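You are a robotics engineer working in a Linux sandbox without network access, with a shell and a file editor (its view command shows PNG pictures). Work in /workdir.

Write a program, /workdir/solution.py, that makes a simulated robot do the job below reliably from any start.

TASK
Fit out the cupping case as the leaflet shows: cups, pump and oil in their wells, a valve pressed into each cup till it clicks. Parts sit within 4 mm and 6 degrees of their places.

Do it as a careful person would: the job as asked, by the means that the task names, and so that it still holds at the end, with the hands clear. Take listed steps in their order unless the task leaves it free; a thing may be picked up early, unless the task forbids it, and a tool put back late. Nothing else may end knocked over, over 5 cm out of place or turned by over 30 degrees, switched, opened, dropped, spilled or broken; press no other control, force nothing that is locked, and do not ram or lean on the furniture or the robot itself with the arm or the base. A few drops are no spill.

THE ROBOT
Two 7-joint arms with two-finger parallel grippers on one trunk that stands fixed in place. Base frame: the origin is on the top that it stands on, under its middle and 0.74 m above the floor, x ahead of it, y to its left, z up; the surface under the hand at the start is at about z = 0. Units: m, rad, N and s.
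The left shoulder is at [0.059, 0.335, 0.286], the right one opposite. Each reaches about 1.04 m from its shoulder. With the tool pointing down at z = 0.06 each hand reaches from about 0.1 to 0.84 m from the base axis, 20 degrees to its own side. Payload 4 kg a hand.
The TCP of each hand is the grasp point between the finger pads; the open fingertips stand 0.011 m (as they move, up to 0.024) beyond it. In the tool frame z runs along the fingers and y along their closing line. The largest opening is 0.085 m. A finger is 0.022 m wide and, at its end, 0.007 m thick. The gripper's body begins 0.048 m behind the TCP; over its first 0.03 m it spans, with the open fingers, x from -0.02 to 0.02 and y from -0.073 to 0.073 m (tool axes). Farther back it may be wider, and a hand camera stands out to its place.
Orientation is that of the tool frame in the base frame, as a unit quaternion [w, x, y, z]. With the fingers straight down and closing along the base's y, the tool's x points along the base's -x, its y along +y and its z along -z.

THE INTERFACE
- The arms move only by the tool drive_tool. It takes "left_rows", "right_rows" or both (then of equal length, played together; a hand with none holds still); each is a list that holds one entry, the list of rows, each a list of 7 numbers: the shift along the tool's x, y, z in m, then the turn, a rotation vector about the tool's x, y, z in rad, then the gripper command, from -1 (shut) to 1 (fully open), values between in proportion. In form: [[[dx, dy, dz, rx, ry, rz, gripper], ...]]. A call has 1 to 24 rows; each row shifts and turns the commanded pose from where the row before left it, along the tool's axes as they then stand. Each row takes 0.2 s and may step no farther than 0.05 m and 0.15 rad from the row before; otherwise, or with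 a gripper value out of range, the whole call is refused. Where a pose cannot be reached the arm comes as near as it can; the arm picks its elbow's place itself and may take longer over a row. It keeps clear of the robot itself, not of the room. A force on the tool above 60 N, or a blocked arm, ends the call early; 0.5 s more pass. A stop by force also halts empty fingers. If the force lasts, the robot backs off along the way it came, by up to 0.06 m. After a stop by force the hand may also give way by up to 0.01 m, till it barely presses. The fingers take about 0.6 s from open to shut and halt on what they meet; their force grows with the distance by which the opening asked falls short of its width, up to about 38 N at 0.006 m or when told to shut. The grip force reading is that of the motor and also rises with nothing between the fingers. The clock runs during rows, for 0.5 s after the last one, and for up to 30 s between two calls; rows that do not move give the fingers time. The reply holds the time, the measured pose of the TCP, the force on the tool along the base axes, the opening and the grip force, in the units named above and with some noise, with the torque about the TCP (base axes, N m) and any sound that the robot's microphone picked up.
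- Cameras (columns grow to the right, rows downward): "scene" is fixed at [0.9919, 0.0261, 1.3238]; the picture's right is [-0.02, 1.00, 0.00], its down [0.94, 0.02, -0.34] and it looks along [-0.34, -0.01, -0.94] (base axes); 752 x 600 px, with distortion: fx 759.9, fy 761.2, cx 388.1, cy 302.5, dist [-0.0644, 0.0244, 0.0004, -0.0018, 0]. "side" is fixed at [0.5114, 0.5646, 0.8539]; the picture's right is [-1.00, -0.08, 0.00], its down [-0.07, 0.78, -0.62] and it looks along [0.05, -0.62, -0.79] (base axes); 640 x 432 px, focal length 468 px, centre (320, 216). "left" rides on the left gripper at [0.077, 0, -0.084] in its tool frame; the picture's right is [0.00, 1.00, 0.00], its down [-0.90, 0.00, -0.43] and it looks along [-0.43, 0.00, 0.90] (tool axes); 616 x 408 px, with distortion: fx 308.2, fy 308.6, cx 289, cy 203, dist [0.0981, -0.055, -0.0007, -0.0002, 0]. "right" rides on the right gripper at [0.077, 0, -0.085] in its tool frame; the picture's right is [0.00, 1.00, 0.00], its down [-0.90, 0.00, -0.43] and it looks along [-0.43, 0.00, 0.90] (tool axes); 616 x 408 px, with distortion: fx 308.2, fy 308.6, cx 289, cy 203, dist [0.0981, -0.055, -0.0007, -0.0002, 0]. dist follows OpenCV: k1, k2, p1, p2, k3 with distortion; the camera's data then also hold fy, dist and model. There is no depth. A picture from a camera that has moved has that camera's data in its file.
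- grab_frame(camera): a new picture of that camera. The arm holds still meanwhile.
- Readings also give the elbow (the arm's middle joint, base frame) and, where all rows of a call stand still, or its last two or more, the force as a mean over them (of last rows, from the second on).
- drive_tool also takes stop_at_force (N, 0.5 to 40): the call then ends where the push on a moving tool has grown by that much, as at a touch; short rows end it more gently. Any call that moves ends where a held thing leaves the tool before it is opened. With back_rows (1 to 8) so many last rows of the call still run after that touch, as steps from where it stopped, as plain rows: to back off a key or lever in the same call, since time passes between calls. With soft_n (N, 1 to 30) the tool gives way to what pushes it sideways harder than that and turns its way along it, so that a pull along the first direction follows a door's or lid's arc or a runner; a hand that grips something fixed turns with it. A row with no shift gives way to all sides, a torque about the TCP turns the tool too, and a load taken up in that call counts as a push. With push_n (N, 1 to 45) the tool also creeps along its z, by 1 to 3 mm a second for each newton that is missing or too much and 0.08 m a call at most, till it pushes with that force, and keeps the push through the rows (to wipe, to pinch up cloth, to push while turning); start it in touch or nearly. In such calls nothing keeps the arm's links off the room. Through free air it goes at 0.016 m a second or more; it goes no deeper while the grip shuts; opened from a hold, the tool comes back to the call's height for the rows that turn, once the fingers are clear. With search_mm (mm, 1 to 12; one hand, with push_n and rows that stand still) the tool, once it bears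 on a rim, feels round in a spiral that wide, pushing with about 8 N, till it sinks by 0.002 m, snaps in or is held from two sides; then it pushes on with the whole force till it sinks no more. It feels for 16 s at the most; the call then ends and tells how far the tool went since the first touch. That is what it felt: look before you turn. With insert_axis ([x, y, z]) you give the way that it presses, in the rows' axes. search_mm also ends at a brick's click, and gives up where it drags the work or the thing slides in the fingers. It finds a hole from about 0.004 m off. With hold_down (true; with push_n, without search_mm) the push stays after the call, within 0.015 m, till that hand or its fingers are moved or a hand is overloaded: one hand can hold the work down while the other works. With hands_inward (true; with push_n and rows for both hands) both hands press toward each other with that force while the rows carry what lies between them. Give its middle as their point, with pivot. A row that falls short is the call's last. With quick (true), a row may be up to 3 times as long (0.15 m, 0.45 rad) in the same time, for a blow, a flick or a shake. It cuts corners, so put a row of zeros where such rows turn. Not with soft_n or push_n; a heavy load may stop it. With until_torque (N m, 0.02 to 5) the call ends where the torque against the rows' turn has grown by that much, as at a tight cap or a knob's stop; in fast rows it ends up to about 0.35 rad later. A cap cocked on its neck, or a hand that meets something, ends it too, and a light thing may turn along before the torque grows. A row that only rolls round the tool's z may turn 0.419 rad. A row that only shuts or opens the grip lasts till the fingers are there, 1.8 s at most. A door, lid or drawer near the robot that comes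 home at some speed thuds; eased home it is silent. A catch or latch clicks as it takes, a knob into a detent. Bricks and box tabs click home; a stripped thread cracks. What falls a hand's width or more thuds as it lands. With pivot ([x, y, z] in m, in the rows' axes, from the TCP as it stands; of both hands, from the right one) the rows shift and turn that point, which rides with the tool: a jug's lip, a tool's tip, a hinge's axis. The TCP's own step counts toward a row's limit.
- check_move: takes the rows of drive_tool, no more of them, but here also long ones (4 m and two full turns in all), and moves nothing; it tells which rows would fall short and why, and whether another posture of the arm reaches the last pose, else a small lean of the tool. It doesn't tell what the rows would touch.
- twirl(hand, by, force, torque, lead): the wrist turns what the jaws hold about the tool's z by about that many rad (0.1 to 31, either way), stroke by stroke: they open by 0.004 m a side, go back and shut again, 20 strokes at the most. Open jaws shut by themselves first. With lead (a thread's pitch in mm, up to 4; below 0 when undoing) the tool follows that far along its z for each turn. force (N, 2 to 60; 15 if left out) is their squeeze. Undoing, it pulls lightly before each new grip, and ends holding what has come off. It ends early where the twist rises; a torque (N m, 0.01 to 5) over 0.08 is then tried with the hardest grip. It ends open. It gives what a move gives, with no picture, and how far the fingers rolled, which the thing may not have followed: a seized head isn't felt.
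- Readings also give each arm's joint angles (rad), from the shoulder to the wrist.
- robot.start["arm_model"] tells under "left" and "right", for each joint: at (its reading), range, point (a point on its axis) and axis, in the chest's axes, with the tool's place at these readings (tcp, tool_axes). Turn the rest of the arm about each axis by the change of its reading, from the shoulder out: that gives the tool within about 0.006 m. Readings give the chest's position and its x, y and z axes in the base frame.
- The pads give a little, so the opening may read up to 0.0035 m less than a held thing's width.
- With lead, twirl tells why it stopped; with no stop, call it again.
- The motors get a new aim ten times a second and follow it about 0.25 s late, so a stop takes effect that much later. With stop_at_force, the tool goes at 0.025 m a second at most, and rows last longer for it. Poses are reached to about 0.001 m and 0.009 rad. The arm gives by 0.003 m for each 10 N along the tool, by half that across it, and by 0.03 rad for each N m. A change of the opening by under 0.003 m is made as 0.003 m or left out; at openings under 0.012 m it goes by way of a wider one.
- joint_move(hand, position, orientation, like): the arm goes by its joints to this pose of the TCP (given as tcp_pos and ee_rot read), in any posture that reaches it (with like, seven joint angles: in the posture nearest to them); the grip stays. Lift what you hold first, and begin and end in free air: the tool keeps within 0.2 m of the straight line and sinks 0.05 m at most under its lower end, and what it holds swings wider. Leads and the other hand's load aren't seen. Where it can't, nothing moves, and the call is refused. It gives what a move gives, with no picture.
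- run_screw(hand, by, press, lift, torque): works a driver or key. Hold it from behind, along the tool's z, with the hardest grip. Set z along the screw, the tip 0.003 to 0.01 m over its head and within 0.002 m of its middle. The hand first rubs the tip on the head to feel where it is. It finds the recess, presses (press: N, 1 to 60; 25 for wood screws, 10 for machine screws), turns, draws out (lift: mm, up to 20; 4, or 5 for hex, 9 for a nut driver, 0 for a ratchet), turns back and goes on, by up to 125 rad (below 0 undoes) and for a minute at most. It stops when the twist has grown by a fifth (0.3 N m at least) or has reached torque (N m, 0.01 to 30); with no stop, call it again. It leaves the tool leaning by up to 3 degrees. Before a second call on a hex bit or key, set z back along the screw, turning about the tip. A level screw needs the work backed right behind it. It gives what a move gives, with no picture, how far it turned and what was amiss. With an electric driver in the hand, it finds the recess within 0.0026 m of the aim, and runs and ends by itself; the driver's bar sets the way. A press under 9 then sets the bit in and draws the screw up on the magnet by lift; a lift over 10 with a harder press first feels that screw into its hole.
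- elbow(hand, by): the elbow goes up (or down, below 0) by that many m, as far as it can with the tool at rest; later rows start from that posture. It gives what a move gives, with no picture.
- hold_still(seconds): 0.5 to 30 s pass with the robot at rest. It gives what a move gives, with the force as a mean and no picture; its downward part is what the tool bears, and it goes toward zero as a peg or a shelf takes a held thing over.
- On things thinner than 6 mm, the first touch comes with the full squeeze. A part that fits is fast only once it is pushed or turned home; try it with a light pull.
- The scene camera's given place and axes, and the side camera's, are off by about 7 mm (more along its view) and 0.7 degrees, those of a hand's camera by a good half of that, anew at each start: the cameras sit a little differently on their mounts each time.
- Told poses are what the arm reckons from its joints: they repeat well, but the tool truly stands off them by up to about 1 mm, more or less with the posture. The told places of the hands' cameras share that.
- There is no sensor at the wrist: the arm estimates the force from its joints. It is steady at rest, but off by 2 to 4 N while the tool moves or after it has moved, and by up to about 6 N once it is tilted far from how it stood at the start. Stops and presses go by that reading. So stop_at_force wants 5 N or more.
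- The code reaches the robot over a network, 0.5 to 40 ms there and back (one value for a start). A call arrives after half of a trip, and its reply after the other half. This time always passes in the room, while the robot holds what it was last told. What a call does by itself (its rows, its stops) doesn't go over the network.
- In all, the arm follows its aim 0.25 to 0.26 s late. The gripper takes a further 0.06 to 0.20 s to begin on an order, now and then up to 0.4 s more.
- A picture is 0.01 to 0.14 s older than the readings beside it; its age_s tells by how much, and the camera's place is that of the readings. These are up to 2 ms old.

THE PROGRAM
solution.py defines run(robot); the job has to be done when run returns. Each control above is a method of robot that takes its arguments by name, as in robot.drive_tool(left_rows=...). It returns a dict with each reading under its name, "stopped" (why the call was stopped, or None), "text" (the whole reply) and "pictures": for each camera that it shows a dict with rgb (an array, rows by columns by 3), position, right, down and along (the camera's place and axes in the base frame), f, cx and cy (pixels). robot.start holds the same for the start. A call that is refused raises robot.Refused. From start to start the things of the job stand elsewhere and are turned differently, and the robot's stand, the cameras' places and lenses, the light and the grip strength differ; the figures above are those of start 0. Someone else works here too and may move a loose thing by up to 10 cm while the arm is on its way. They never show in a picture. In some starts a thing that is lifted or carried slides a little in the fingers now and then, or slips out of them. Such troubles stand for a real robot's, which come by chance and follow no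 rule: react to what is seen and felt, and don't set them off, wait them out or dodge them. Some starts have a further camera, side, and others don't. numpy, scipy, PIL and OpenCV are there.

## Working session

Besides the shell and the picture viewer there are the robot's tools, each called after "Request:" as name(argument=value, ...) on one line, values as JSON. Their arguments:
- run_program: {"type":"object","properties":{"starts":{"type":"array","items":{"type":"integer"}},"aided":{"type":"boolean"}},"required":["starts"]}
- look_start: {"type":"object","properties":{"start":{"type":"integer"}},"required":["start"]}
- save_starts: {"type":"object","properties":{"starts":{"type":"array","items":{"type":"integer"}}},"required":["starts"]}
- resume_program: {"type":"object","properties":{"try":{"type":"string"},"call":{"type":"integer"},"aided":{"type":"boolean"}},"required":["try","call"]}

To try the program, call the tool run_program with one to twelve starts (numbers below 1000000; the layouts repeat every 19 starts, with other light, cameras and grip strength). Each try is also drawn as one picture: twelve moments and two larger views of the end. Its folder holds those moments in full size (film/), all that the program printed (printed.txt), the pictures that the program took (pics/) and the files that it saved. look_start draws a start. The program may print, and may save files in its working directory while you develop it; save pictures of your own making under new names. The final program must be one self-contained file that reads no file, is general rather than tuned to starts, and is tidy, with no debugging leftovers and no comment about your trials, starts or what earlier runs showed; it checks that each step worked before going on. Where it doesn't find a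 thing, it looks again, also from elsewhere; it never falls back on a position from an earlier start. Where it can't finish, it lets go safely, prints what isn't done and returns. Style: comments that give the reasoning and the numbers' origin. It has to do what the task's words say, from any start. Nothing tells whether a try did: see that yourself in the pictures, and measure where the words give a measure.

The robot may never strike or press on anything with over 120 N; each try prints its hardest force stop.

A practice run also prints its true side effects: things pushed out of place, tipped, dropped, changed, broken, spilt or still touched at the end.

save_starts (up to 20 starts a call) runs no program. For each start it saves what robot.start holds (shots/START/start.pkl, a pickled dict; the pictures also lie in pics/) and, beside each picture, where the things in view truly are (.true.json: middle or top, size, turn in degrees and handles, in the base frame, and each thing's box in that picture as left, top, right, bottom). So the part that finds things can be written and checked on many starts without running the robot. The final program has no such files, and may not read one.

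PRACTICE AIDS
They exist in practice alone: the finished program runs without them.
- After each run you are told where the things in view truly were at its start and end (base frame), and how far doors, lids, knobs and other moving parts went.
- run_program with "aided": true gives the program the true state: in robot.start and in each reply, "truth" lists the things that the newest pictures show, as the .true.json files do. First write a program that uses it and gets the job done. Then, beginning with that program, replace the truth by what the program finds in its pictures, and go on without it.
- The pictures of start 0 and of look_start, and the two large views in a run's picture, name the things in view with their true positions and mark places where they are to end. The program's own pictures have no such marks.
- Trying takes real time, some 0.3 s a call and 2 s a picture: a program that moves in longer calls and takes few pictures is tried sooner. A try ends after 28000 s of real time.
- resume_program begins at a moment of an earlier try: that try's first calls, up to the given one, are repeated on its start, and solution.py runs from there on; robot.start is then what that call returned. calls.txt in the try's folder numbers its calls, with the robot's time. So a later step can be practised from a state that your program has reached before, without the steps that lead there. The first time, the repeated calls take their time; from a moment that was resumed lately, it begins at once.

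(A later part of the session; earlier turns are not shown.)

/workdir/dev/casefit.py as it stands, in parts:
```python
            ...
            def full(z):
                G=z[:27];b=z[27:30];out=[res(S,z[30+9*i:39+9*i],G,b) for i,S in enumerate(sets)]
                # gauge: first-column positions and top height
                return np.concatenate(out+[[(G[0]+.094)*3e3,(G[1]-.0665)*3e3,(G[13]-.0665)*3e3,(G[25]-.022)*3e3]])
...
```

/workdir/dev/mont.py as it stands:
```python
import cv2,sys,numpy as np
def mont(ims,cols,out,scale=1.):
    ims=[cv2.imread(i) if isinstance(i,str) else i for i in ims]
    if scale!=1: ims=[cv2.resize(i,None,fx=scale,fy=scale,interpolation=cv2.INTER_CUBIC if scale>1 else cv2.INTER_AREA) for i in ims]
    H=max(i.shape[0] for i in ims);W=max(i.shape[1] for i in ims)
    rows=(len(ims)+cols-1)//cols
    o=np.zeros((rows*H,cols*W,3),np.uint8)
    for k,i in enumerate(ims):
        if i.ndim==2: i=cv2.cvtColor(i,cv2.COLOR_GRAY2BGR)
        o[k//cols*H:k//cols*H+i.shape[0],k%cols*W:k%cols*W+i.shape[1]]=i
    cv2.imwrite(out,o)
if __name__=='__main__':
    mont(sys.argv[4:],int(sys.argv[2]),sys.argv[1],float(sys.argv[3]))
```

```bash
cd /workdir
mkdir -p src; cat > src/20_view.py <<'E'
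# ----------------------------------------------------------------------------------------------
# Pictures and contour fitting
# ----------------------------------------------------------------------------------------------

def finger_blocks(opening):
    """Corner points (tool frame) of convex blocks that cover both fingers and their linkage."""
    gap, tip = opening / 2, finger_tip(opening)
    pad = [(0.011, gap, tip), (0.011, gap + 0.007, tip),
           (0.011, gap, tip - 0.038), (0.011, gap + 0.007, tip - 0.038)]
    link = [(0.011, gap + 0.006, tip - 0.004), (0.014, gap + 0.016, tip - 0.016),
            (0.014, gap + 0.004, tip - 0.040), (0.020, gap + 0.034, tip - 0.042),
            (0.020, min(gap + 0.004, 0.02), -0.055), (0.020, 0.075, -0.055)]
    return [np.array([(sx * x, sy * y, z) for x, y, z in block for sx in (-1, 1)])
            for block in (pad, link) for sy in (-1, 1)]


class View:
    """One picture with its camera. A hand's view also knows where that hand stood."""

    def __init__(self, picture, tool=None, opening=None, mount=np.zeros(6)):
        self.rgb = np.asarray(picture["rgb"], np.float32)
        # In logarithms a colour step is the same in shade and light and under any colour cast;
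        # the offset keeps the grain of the darkest pixels down.
        self.log = np.log(self.rgb + 12.0)
        self.focal = np.array([picture["f"], picture.get("fy", picture["f"])])
        self.centre = np.array([picture["cx"], picture["cy"]])
        self.dist = np.array(picture.get("dist", np.zeros(5)), float)
        axes = np.column_stack([picture["right"], picture["down"], picture["along"]])
        self.told = np.array(picture["position"], float), Rotation.from_matrix(axes).as_matrix()
        self.tool, self.opening = tool, opening
        self.remount(mount)
        self.find_free()

    def remount(self, mount):
        """Correct the told camera by a shift and a turn, both in the tool's axes."""
        axes = np.eye(3) if self.tool is None else self.tool.rot
        self.pos = self.told[0] + axes @ mount[:3]
        self.rot = turn(axes @ mount[3:]) @ self.told[1]

    def find_free(self):
        """Mark the pixels that the hand's own fingers leave free."""
        self.free = np.ones(self.rgb.shape[:2], np.uint8)
        if self.tool is not None:
            for block in finger_blocks(self.opening):
                self.free[self.cover(self.tool.apply(block))] = 0
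            self.free = cv2.erode(self.free, np.ones((5, 5), np.uint8))

    def flat(self, points):
        """Undistorted picture coordinates, in which straight lines stay straight."""
        local = (points - self.pos) @ self.rot
        return local[..., :2] / np.maximum(local[..., 2:], 1e-3)

    def project(self, points):
        xy = self.flat(points)
        x, y = xy[..., 0], xy[..., 1]
        k1, k2, p1, p2, k3 = self.dist
        r2 = np.minimum(x * x + y * y, 1.8)  # past the corners the polynomial would fold back
        gain = 1 + r2 * (k1 + r2 * (k2 + r2 * k3))
        bent = np.stack([x * gain + 2 * p1 * x * y + p2 * (r2 + 2 * x * x),
                         y * gain + 2 * p2 * x * y + p1 * (r2 + 2 * y * y)], -1)
        return np.clip(bent * self.focal + self.centre, -5000, 5000)

    def on_plane(self, pixels, z):
        """Where the rays through these pixels meet the level plane at height z."""
        matrix = np.array([[self.focal[0], 0, self.centre[0]], [0, self.focal[1], self.centre[1]], [0, 0, 1]])
        xy = cv2.undistortPoints(np.asarray(pixels, float).reshape(-1, 1, 2), matrix, self.dist)[:, 0]
        rays = np.c_[xy, np.ones(len(xy))] @ self.rot.T
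        return self.pos + rays * ((z - self.pos[2]) / np.minimum(rays[:, 2], -1e-3))[:, None]

    def cover(self, points):
        """Mask of the pixels inside the outline of the convex body with these corners."""
        hull = points[cv2.convexHull(self.flat(points).astype(np.float32), returnPoints=False)[:, 0]]
        share = np.linspace(0, 1, 12, endpoint=False)[None, :, None]
        border = hull[:, None] * (1 - share) + np.roll(hull, -1, 0)[:, None] * share
        mask = np.zeros(self.rgb.shape[:2], np.uint8)
        cv2.fillPoly(mask, [np.round(self.project(border.reshape(-1, 3))).astype(np.int32)], 1)
        return mask > 0

    def sample(self, image, pixels, how=cv2.INTER_LINEAR):
        """Values of an image at a 2-D array of pixel places; zero outside the picture."""
        pixels = pixels.astype(np.float32)
        return cv2.remap(image, pixels[..., 0], pixels[..., 1], how)

    def sees(self, points):
        """Which of these points fall on free pixels."""
        return self.sample(self.free, self.project(points)[None], cv2.INTER_NEAREST)[0] > 0


def skin(shape, count=48):
    """Points on each convex piece of a turned shape, in its own frame (z along its axis)."""
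    angle = np.linspace(0, 2 * np.pi, count, endpoint=False)
    return [np.vstack([np.c_[r * np.cos(angle), r * np.sin(angle), np.full(count, z)] for z, r in piece])
            for piece in shape]


def outline(view, shape, pose, spacing=2.0):
    """Points of a turned shape that lie on its outline in a view, and the outline's directions
    there, both in the shape's frame and ordered so that the inside lies on the same hand."""
    pieces = skin(shape)
    flats = [(view.flat(pose.apply(points)) * view.focal).astype(np.float32) for points in pieces]
    hulls = [cv2.convexHull(flat, returnPoints=False)[:, 0] for flat in flats]
    found, directions = [], []
    for k, (points, flat, hull) in enumerate(zip(pieces, flats, hulls)):
        ring = np.r_[hull, hull[0]]
        arc = np.r_[0, np.cumsum(np.linalg.norm(np.diff(flat[ring], axis=0), axis=1) + 1e-6)]
        at = np.linspace(0, arc[-1], int(np.clip(arc[-1] / spacing, 12, 240)), endpoint=False)
        edge = np.searchsorted(arc, at, "right") - 1
        share = ((at - arc[edge]) / (arc[edge + 1] - arc[edge]))[:, None]
        a, b = ring[edge], ring[edge + 1]
        pixel = flat[a] * (1 - share) + flat[b] * share
        keep = np.ones(len(at), bool)
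        for j, other in enumerate(hulls):
            if j != k:  # drop what another piece covers, or nearly
                keep &= [cv2.pointPolygonTest(flats[j][other], (float(u), float(v)), True) < -1 for u, v in pixel]
        found.append((points[a] * (1 - share) + points[b] * share)[keep])
        directions.append(unit(points[b] - points[a])[keep])
    return np.vstack(found), np.vstack(directions)


class Contour:
    """How edge-like a picture is across the expected edges of a model.

    `strength(step)` rates the colour step from outside to inside, an array of log-colours with
    one row for each model point and one column for each offset along its outward normal.
    """
    PITCH = 0.5  # pixels between offsets

    def __init__(self, view, points, directions, pose, reach, strength):
        self.view = view
        world = pose.apply(points)
        pixels = view.project(world)
        along = unit(view.project(world + 1e-4 * directions @ pose.rot.T) - pixels)
        normals = np.c_[along[:, 1], -along[:, 0]]
        count = int(np.ceil(reach / self.PITCH)) + 2
        offsets = np.arange(-count - 2, count + 3) * self.PITCH
        lines = pixels[:, None] + offsets[None, :, None] * normals[:, None]
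        colour = sum(view.sample(view.log, lines + k * along[:, None]) for k in (-1, 0, 1)) / 3
        free = view.sample(view.free, lines, cv2.INTER_NEAREST) > 0
        for k in (-2, 2):
            free &= view.sample(view.free, lines + k * along[:, None], cv2.INTER_NEAREST) > 0
        self.open = free[:, :-4] & free[:, 4:]
        self.edge = np.where(self.open, strength(colour[:, :-4] - colour[:, 4:]), 0.0)
        self.points, self.pixels, self.normals, self.middle = points, pixels, normals, count

    def offsets(self, pose):
        """How far each model point moves along its normal (pixels) if the model is at pose."""
        return ((self.view.project(pose.apply(self.points)) - self.pixels) * self.normals).sum(1)

    def rate(self, offsets):
        """Sum of edge ratings, and the number of points in sight, for rows of offsets."""
        column = np.clip(offsets / self.PITCH + self.middle, 0, self.edge.shape[1] - 1).astype(np.float32)
        row = np.broadcast_to(np.arange(len(self.points), dtype=np.float32), column.shape).copy()
        # The rating saturates, so that many faint edges outweigh a few strong ones.
        rating = (self.edge / (np.abs(self.edge) + 1)).astype(np.float32)
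        return (cv2.remap(rating, column, row, cv2.INTER_LINEAR).sum(1),
                cv2.remap(self.open.astype(np.float32), column, row, cv2.INTER_LINEAR).sum(1))

    def peaks(self, within):
        """The strongest edge near each model point: its offset, and whether it is a clear one."""
        span = int(within / self.PITCH)
        near = self.edge[:, self.middle - span - 1:self.middle + span + 2]
        best = near[:, 1:-1].argmax(1) + 1
        a, b, c = (near[np.arange(len(best)), best + k] for k in (-1, 0, 1))
        shift = np.clip(0.5 * (a - c) / np.minimum(a - 2 * b + c, -1e-6), -1, 1)
        whole = self.open[:, self.middle - span - 1:self.middle + span + 2].all(1)
        return (best - span - 1 + shift) * self.PITCH, whole & (b >= np.maximum(a, c)) & (b > 0.6)
E
cat > src/10_geom.py <<'E'
# ----------------------------------------------------------------------------------------------
# Geometry
# ----------------------------------------------------------------------------------------------

UP = np.array([0.0, 0.0, 1.0])


def unit(vectors):
    return vectors / (np.linalg.norm(vectors, axis=-1, keepdims=True) + 1e-12)


def wrap(angle):
    return (angle + np.pi) % (2 * np.pi) - np.pi


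def turn(rotvec):
    return cv2.Rodrigues(np.asarray(rotvec, float))[0]


def level(heading):
    """The level unit vector at this angle from the base's x."""
    return np.array([np.cos(heading), np.sin(heading), 0.0])


def bearing(vector):
    return np.arctan2(vector[1], vector[0])


def apart(a, b):
    """Distance in plan."""
    return float(np.hypot(a[0] - b[0], a[1] - b[1]))


class Pose:
    """A place and an orientation."""

    def __init__(self, pos, rot=np.eye(3)):
        self.pos, self.rot = np.array(pos, float), rot

    @staticmethod
    def flat(x, y, yaw):
        return Pose((x, y, 0.0), turn(yaw * UP))

    @staticmethod
    def along(pos, axis):
        """A pose for a turned part, whose roll about its axis doesn't matter."""
        side = unit(np.cross((0.0, 1.0, 0.0) if abs(axis[2]) > 0.7 else UP, axis))
        return Pose(pos, np.column_stack([side, np.cross(axis, side), axis]))

    @property
    def axis(self):
        return self.rot[:, 2]

    def apply(self, points):
        return np.asarray(points) @ self.rot.T + self.pos

    def local(self, points):
        return (np.asarray(points) - self.pos) @ self.rot

    def inverse(self):
        return Pose(-self.pos @ self.rot, self.rot.T)

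    def __matmul__(self, other):
        return Pose(self.apply(other.pos), self.rot @ other.rot)


def finger_tip(opening):
    """How far the fingertips stand beyond the TCP. They swing on 57 mm links, which gives the
    stated 11 mm when open and 24 mm when shut."""
    return -0.0329 + np.sqrt(0.0572 ** 2 - (min(opening, 0.085) / 2 - 0.0058) ** 2)
E
cat > src/00_head.py <<'E'
"""Fit out the cupping case."""
import itertools

import cv2
import numpy as np
from scipy.optimize import least_squares
from scipy.spatial.transform import Rotation

E
cat > dev/lib.py <<'E'
import glob,sys,pickle
sys.path.insert(0,'/workdir/dev')
from mont import mont
for _f in sorted(glob.glob('/workdir/src/*.py')): exec(compile(open(_f).read(),_f,'exec'))
np.set_printoptions(suppress=True,linewidth=160,precision=4)
def load(d): return pickle.load(open(d+'/log.pkl','rb'))
def mkview(e,mount=np.zeros(6)):
    if e['cam'] in('left','right'): return View(e['pic'],Pose(e['p'],e['R']),e['w'],mount)
    return View(e['pic'])
def draw(view,pts,im=None,k=3,col=(0,0,255)):
    if im is None: im=cv2.resize(view.rgb[...,::-1].astype(np.uint8),None,fx=k,fy=k,interpolation=cv2.INTER_CUBIC)
    for u in view.project(pts): cv2.circle(im,(int(round((u[0]+.5)*k-.5)),int(round((u[1]+.5)*k-.5))),0 if k<3 else 1,col,-1)
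    return im
def crop(view,im,p,r,k=3):
    u=(view.project(np.array(p))*k).astype(int);pad=cv2.copyMakeBorder(im,r,r,r,r,0)
    u=np.clip(u,0,[im.shape[1],im.shape[0]])
    return pad[u[1]:u[1]+2*r,u[0]:u[0]+2*r]
E
cat > dev/t1.py <<'E'
from lib import *
M={'left':np.array([-1.7,-1.5,3.2,1.7,-3.3,-11.1])*1e-3,'right':np.array([1.8,1,-.9,-.7,.4,6.1])*1e-3}
L=load('runs/007_start2')
def cup(R,h1=.036,h2=.049,rn=.0085): 
    return [[(0,R)]+[(h1+(h2-h1)*np.sin(a),rn+(R-rn)*np.cos(a)) for a in np.linspace(0,np.pi/2,6)],[(h2,rn),(.058,rn)]]
T=L[0]['truth'];out=[]
VAL=[[(.007,.0075),(.018,.0075),(.0195,.006)],[(.019,.004),(.026,.0045)]]
BOT=[[(0,.015),(.05,.015),(.057,.009)],[(.059,.0095),(.075,.0095)]]
V=[e for e in L if e['tag']=='things']
for e,key,p in ((V[6],'small',(0.584,-0.383)),(V[7],'large',(.574,-.462)),(V[8],'medium',(.504,-.373)),(V[2],'oil',(.421,.166)),(V[3],'cup valve',(.578,.161)),(V[1],'oil',(.421,.166)),(V[1],'pump',(.414,.218))):
    v=mkview(e,M[e['cam']]);t=min([t for t in T if key in t['name']],key=lambda t:apart(t['centre'],p))
    sh={'oil':BOT,'cup valve':VAL,'pump':[[(-.075,.01),(-.055,.01)],[(-.055,.013),(.05,.013)],[(.06,.013),(.075,.013)]]}.get(key) or cup(t['size'][0]/2)
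    pose=Pose([*t['centre'][:2],t['foot_top_z'][0]]) if key!='pump' else Pose.along(t['centre'],level(np.radians(t['yaw'])))
    P,D=outline(v,sh,pose,3)
    out.append(crop(v,draw(v,pose.apply(P)),t['centre'],240))
e=[e for e in L if e['tag']=='vheld'][0];v=mkview(e,M['left']);im=v.rgb[...,::-1].astype(np.uint8).copy();im[v.free==0,2]+=60;out.append(cv2.resize(im,None,fx=.78,fy=.78))
e=V[0];v=mkview(e,M['left']);im=v.rgb[...,::-1].astype(np.uint8).copy();im[v.free==0,2]+=60;out[-1]=np.vstack([out[-1][120:],cv2.resize(im,None,fx=.78,fy=.78)[120:]])
mont(out,4,'v/a.png',0.9)
E
python3 dev/t1.py
```

```text
(no output)
```

View /workdir/v/a.png

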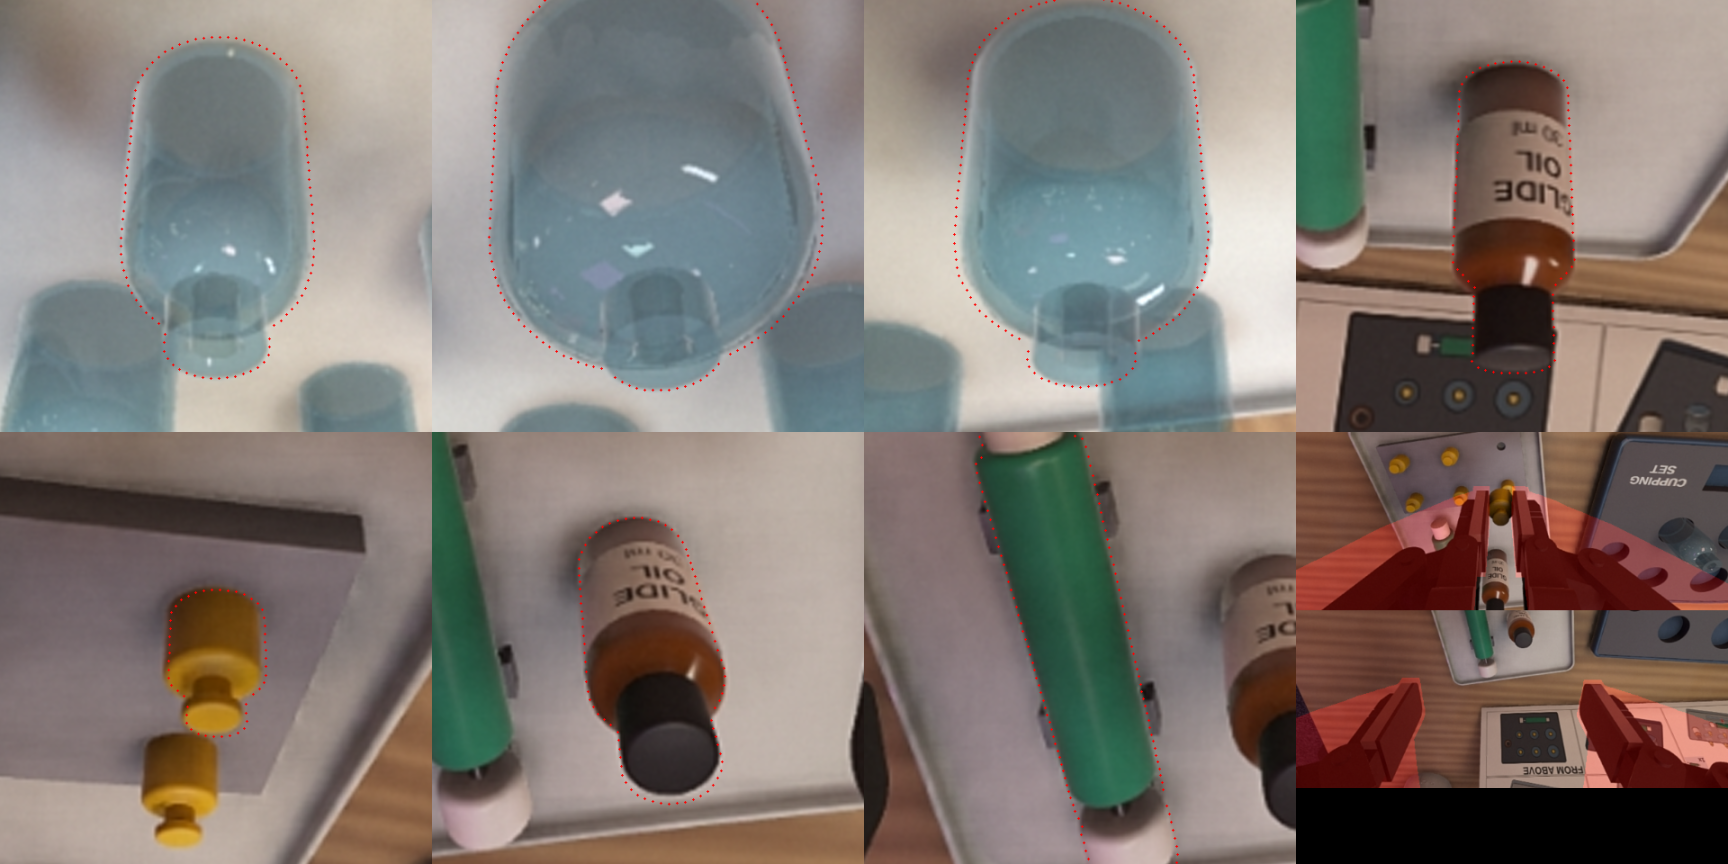

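```bash
cd /workdir && ls && ls src dev runs && cat src/*.py
```

```text
dev
pics
runs
shots
solution.py
src
start0
tab.py
v
dev:
cam0.py
casefit.py
lg.py
lib.py
mont.py
mot.py
mot2.py
t1.py

runs:
003_start3
004_start0
005_start2
006_start0
006_start2
006_start9
007_start2
008_start2

src:
00_head.py
10_geom.py
20_view.py
"""Fit out the cupping case."""
import itertools

import cv2
import numpy as np
from scipy.optimize import least_squares
from scipy.spatial.transform import Rotation

# ----------------------------------------------------------------------------------------------
# Geometry
# ----------------------------------------------------------------------------------------------

UP = np.array([0.0, 0.0, 1.0])


def unit(vectors):
    return vectors / (np.linalg.norm(vectors, axis=-1, keepdims=True) + 1e-12)


def wrap(angle):
    return (angle + np.pi) % (2 * np.pi) - np.pi


def turn(rotvec):
    return cv2.Rodrigues(np.asarray(rotvec, float))[0]


def level(heading):
    """The level unit vector at this angle from the base's x."""
    return np.array([np.cos(heading), np.sin(heading), 0.0])


def bearing(vector):
    return np.arctan2(vector[1], vector[0])


def apart(a, b):
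    """Distance in plan."""
    return float(np.hypot(a[0] - b[0], a[1] - b[1]))


class Pose:
    """A place and an orientation."""

    def __init__(self, pos, rot=np.eye(3)):
        self.pos, self.rot = np.array(pos, float), rot

    @staticmethod
    def flat(x, y, yaw):
        return Pose((x, y, 0.0), turn(yaw * UP))

    @staticmethod
    def along(pos, axis):
        """A pose for a turned part, whose roll about its axis doesn't matter."""
        side = unit(np.cross((0.0, 1.0, 0.0) if abs(axis[2]) > 0.7 else UP, axis))
        return Pose(pos, np.column_stack([side, np.cross(axis, side), axis]))

    @property
    def axis(self):
        return self.rot[:, 2]

    def apply(self, points):
        return np.asarray(points) @ self.rot.T + self.pos

    def local(self, points):
        return (np.asarray(points) - self.pos) @ self.rot

    def inverse(self):
        return Pose(-self.pos @ self.rot, self.rot.T)

    def __matmul__(self, other):
        return Pose(self.apply(other.pos), self.rot @ other.rot)


def finger_tip(opening):
    """How far the fingertips stand beyond the TCP. They swing on 57 mm links, which gives the
    stated 11 mm when open and 24 mm when shut."""
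    return -0.0329 + np.sqrt(0.0572 ** 2 - (min(opening, 0.085) / 2 - 0.0058) ** 2)
# ----------------------------------------------------------------------------------------------
# Pictures and contour fitting
# ----------------------------------------------------------------------------------------------

def finger_blocks(opening):
    """Corner points (tool frame) of convex blocks that cover both fingers and their linkage."""
    gap, tip = opening / 2, finger_tip(opening)
    pad = [(0.011, gap, tip), (0.011, gap + 0.007, tip),
           (0.011, gap, tip - 0.038), (0.011, gap + 0.007, tip - 0.038)]
    link = [(0.011, gap + 0.006, tip - 0.004), (0.014, gap + 0.016, tip - 0.016),
            (0.014, gap + 0.004, tip - 0.040), (0.020, gap + 0.034, tip - 0.042),
            (0.020, min(gap + 0.004, 0.02), -0.055), (0.020, 0.075, -0.055)]
    return [np.array([(sx * x, sy * y, z) for x, y, z in block for sx in (-1, 1)])
            for block in (pad, link) for sy in (-1, 1)]


class View:
    """One picture with its camera. A hand's view also knows where that hand stood."""

    def __init__(self, picture, tool=None, opening=None, mount=np.zeros(6)):
        self.rgb = np.asarray(picture["rgb"], np.float32)
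        # In logarithms a colour step is the same in shade and light and under any colour cast;
        # the offset keeps the grain of the darkest pixels down.
        self.log = np.log(self.rgb + 12.0)
        self.focal = np.array([picture["f"], picture.get("fy", picture["f"])])
        self.centre = np.array([picture["cx"], picture["cy"]])
        self.dist = np.array(picture.get("dist", np.zeros(5)), float)
        axes = np.column_stack([picture["right"], picture["down"], picture["along"]])
        self.told = np.array(picture["position"], float), Rotation.from_matrix(axes).as_matrix()
        self.tool, self.opening = tool, opening
        self.remount(mount)
        self.find_free()

    def remount(self, mount):
        """Correct the told camera by a shift and a turn, both in the tool's axes."""
        axes = np.eye(3) if self.tool is None else self.tool.rot
        self.pos = self.told[0] + axes @ mount[:3]
        self.rot = turn(axes @ mount[3:]) @ self.told[1]

    def find_free(self):
        """Mark the pixels that the hand's own fingers leave free."""
        self.free = np.ones(self.rgb.shape[:2], np.uint8)
        if self.tool is not None:
            for block in finger_blocks(self.opening):
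                self.free[self.cover(self.tool.apply(block))] = 0
            self.free = cv2.erode(self.free, np.ones((5, 5), np.uint8))

    def flat(self, points):
        """Undistorted picture coordinates, in which straight lines stay straight."""
        local = (points - self.pos) @ self.rot
        return local[..., :2] / np.maximum(local[..., 2:], 1e-3)

    def project(self, points):
        xy = self.flat(points)
        x, y = xy[..., 0], xy[..., 1]
        k1, k2, p1, p2, k3 = self.dist
        r2 = np.minimum(x * x + y * y, 1.8)  # past the corners the polynomial would fold back
        gain = 1 + r2 * (k1 + r2 * (k2 + r2 * k3))
        bent = np.stack([x * gain + 2 * p1 * x * y + p2 * (r2 + 2 * x * x),
                         y * gain + 2 * p2 * x * y + p1 * (r2 + 2 * y * y)], -1)
        return np.clip(bent * self.focal + self.centre, -5000, 5000)

    def on_plane(self, pixels, z):
        """Where the rays through these pixels meet the level plane at height z."""
        matrix = np.array([[self.focal[0], 0, self.centre[0]], [0, self.focal[1], self.centre[1]], [0, 0, 1]])
        xy = cv2.undistortPoints(np.asarray(pixels, float).reshape(-1, 1, 2), matrix, self.dist)[:, 0]
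        rays = np.c_[xy, np.ones(len(xy))] @ self.rot.T
        return self.pos + rays * ((z - self.pos[2]) / np.minimum(rays[:, 2], -1e-3))[:, None]

    def cover(self, points):
        """Mask of the pixels inside the outline of the convex body with these corners."""
        hull = points[cv2.convexHull(self.flat(points).astype(np.float32), returnPoints=False)[:, 0]]
        share = np.linspace(0, 1, 12, endpoint=False)[None, :, None]
        border = hull[:, None] * (1 - share) + np.roll(hull, -1, 0)[:, None] * share
        mask = np.zeros(self.rgb.shape[:2], np.uint8)
        cv2.fillPoly(mask, [np.round(self.project(border.reshape(-1, 3))).astype(np.int32)], 1)
        return mask > 0

    def sample(self, image, pixels, how=cv2.INTER_LINEAR):
        """Values of an image at a 2-D array of pixel places; zero outside the picture."""
        pixels = pixels.astype(np.float32)
        return cv2.remap(image, pixels[..., 0], pixels[..., 1], how)

    def sees(self, points):
        """Which of these points fall on free pixels."""
        return self.sample(self.free, self.project(points)[None], cv2.INTER_NEAREST)[0] > 0


def skin(shape, count=48):
    """Points on each convex piece of a turned shape, in its own frame (z along its axis)."""
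    angle = np.linspace(0, 2 * np.pi, count, endpoint=False)
    return [np.vstack([np.c_[r * np.cos(angle), r * np.sin(angle), np.full(count, z)] for z, r in piece])
            for piece in shape]


def outline(view, shape, pose, spacing=2.0):
    """Points of a turned shape that lie on its outline in a view, and the outline's directions
    there, both in the shape's frame and ordered so that the inside lies on the same hand."""
    pieces = skin(shape)
    flats = [(view.flat(pose.apply(points)) * view.focal).astype(np.float32) for points in pieces]
    hulls = [cv2.convexHull(flat, returnPoints=False)[:, 0] for flat in flats]
    found, directions = [], []
    for k, (points, flat, hull) in enumerate(zip(pieces, flats, hulls)):
        ring = np.r_[hull, hull[0]]
        arc = np.r_[0, np.cumsum(np.linalg.norm(np.diff(flat[ring], axis=0), axis=1) + 1e-6)]
        at = np.linspace(0, arc[-1], int(np.clip(arc[-1] / spacing, 12, 240)), endpoint=False)
        edge = np.searchsorted(arc, at, "right") - 1
        share = ((at - arc[edge]) / (arc[edge + 1] - arc[edge]))[:, None]
        a, b = ring[edge], ring[edge + 1]
        pixel = flat[a] * (1 - share) + flat[b] * share
        keep = np.ones(len(at), bool)
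        for j, other in enumerate(hulls):
            if j != k:  # drop what another piece covers, or nearly
                keep &= [cv2.pointPolygonTest(flats[j][other], (float(u), float(v)), True) < -1 for u, v in pixel]
        found.append((points[a] * (1 - share) + points[b] * share)[keep])
        directions.append(unit(points[b] - points[a])[keep])
    return np.vstack(found), np.vstack(directions)


class Contour:
    """How edge-like a picture is across the expected edges of a model.

    `strength(step)` rates the colour step from outside to inside, an array of log-colours with
    one row for each model point and one column for each offset along its outward normal.
    """
    PITCH = 0.5  # pixels between offsets

    def __init__(self, view, points, directions, pose, reach, strength):
        self.view = view
        world = pose.apply(points)
        pixels = view.project(world)
        along = unit(view.project(world + 1e-4 * directions @ pose.rot.T) - pixels)
        normals = np.c_[along[:, 1], -along[:, 0]]
        count = int(np.ceil(reach / self.PITCH)) + 2
        offsets = np.arange(-count - 2, count + 3) * self.PITCH
        lines = pixels[:, None] + offsets[None, :, None] * normals[:, None]
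        colour = sum(view.sample(view.log, lines + k * along[:, None]) for k in (-1, 0, 1)) / 3
        free = view.sample(view.free, lines, cv2.INTER_NEAREST) > 0
        for k in (-2, 2):
            free &= view.sample(view.free, lines + k * along[:, None], cv2.INTER_NEAREST) > 0
        self.open = free[:, :-4] & free[:, 4:]
        self.edge = np.where(self.open, strength(colour[:, :-4] - colour[:, 4:]), 0.0)
        self.points, self.pixels, self.normals, self.middle = points, pixels, normals, count

    def offsets(self, pose):
        """How far each model point moves along its normal (pixels) if the model is at pose."""
        return ((self.view.project(pose.apply(self.points)) - self.pixels) * self.normals).sum(1)

    def rate(self, offsets):
        """Sum of edge ratings, and the number of points in sight, for rows of offsets."""
        column = np.clip(offsets / self.PITCH + self.middle, 0, self.edge.shape[1] - 1).astype(np.float32)
        row = np.broadcast_to(np.arange(len(self.points), dtype=np.float32), column.shape).copy()
        # The rating saturates, so that many faint edges outweigh a few strong ones.
        rating = (self.edge / (np.abs(self.edge) + 1)).astype(np.float32)
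        return (cv2.remap(rating, column, row, cv2.INTER_LINEAR).sum(1),
                cv2.remap(self.open.astype(np.float32), column, row, cv2.INTER_LINEAR).sum(1))

    def peaks(self, within):
        """The strongest edge near each model point: its offset, and whether it is a clear one."""
        span = int(within / self.PITCH)
        near = self.edge[:, self.middle - span - 1:self.middle + span + 2]
        best = near[:, 1:-1].argmax(1) + 1
        a, b, c = (near[np.arange(len(best)), best + k] for k in (-1, 0, 1))
        shift = np.clip(0.5 * (a - c) / np.minimum(a - 2 * b + c, -1e-6), -1, 1)
        whole = self.open[:, self.middle - span - 1:self.middle + span + 2].all(1)
        return (best - span - 1 + shift) * self.PITCH, whole & (b >= np.maximum(a, c)) & (b > 0.6)
```

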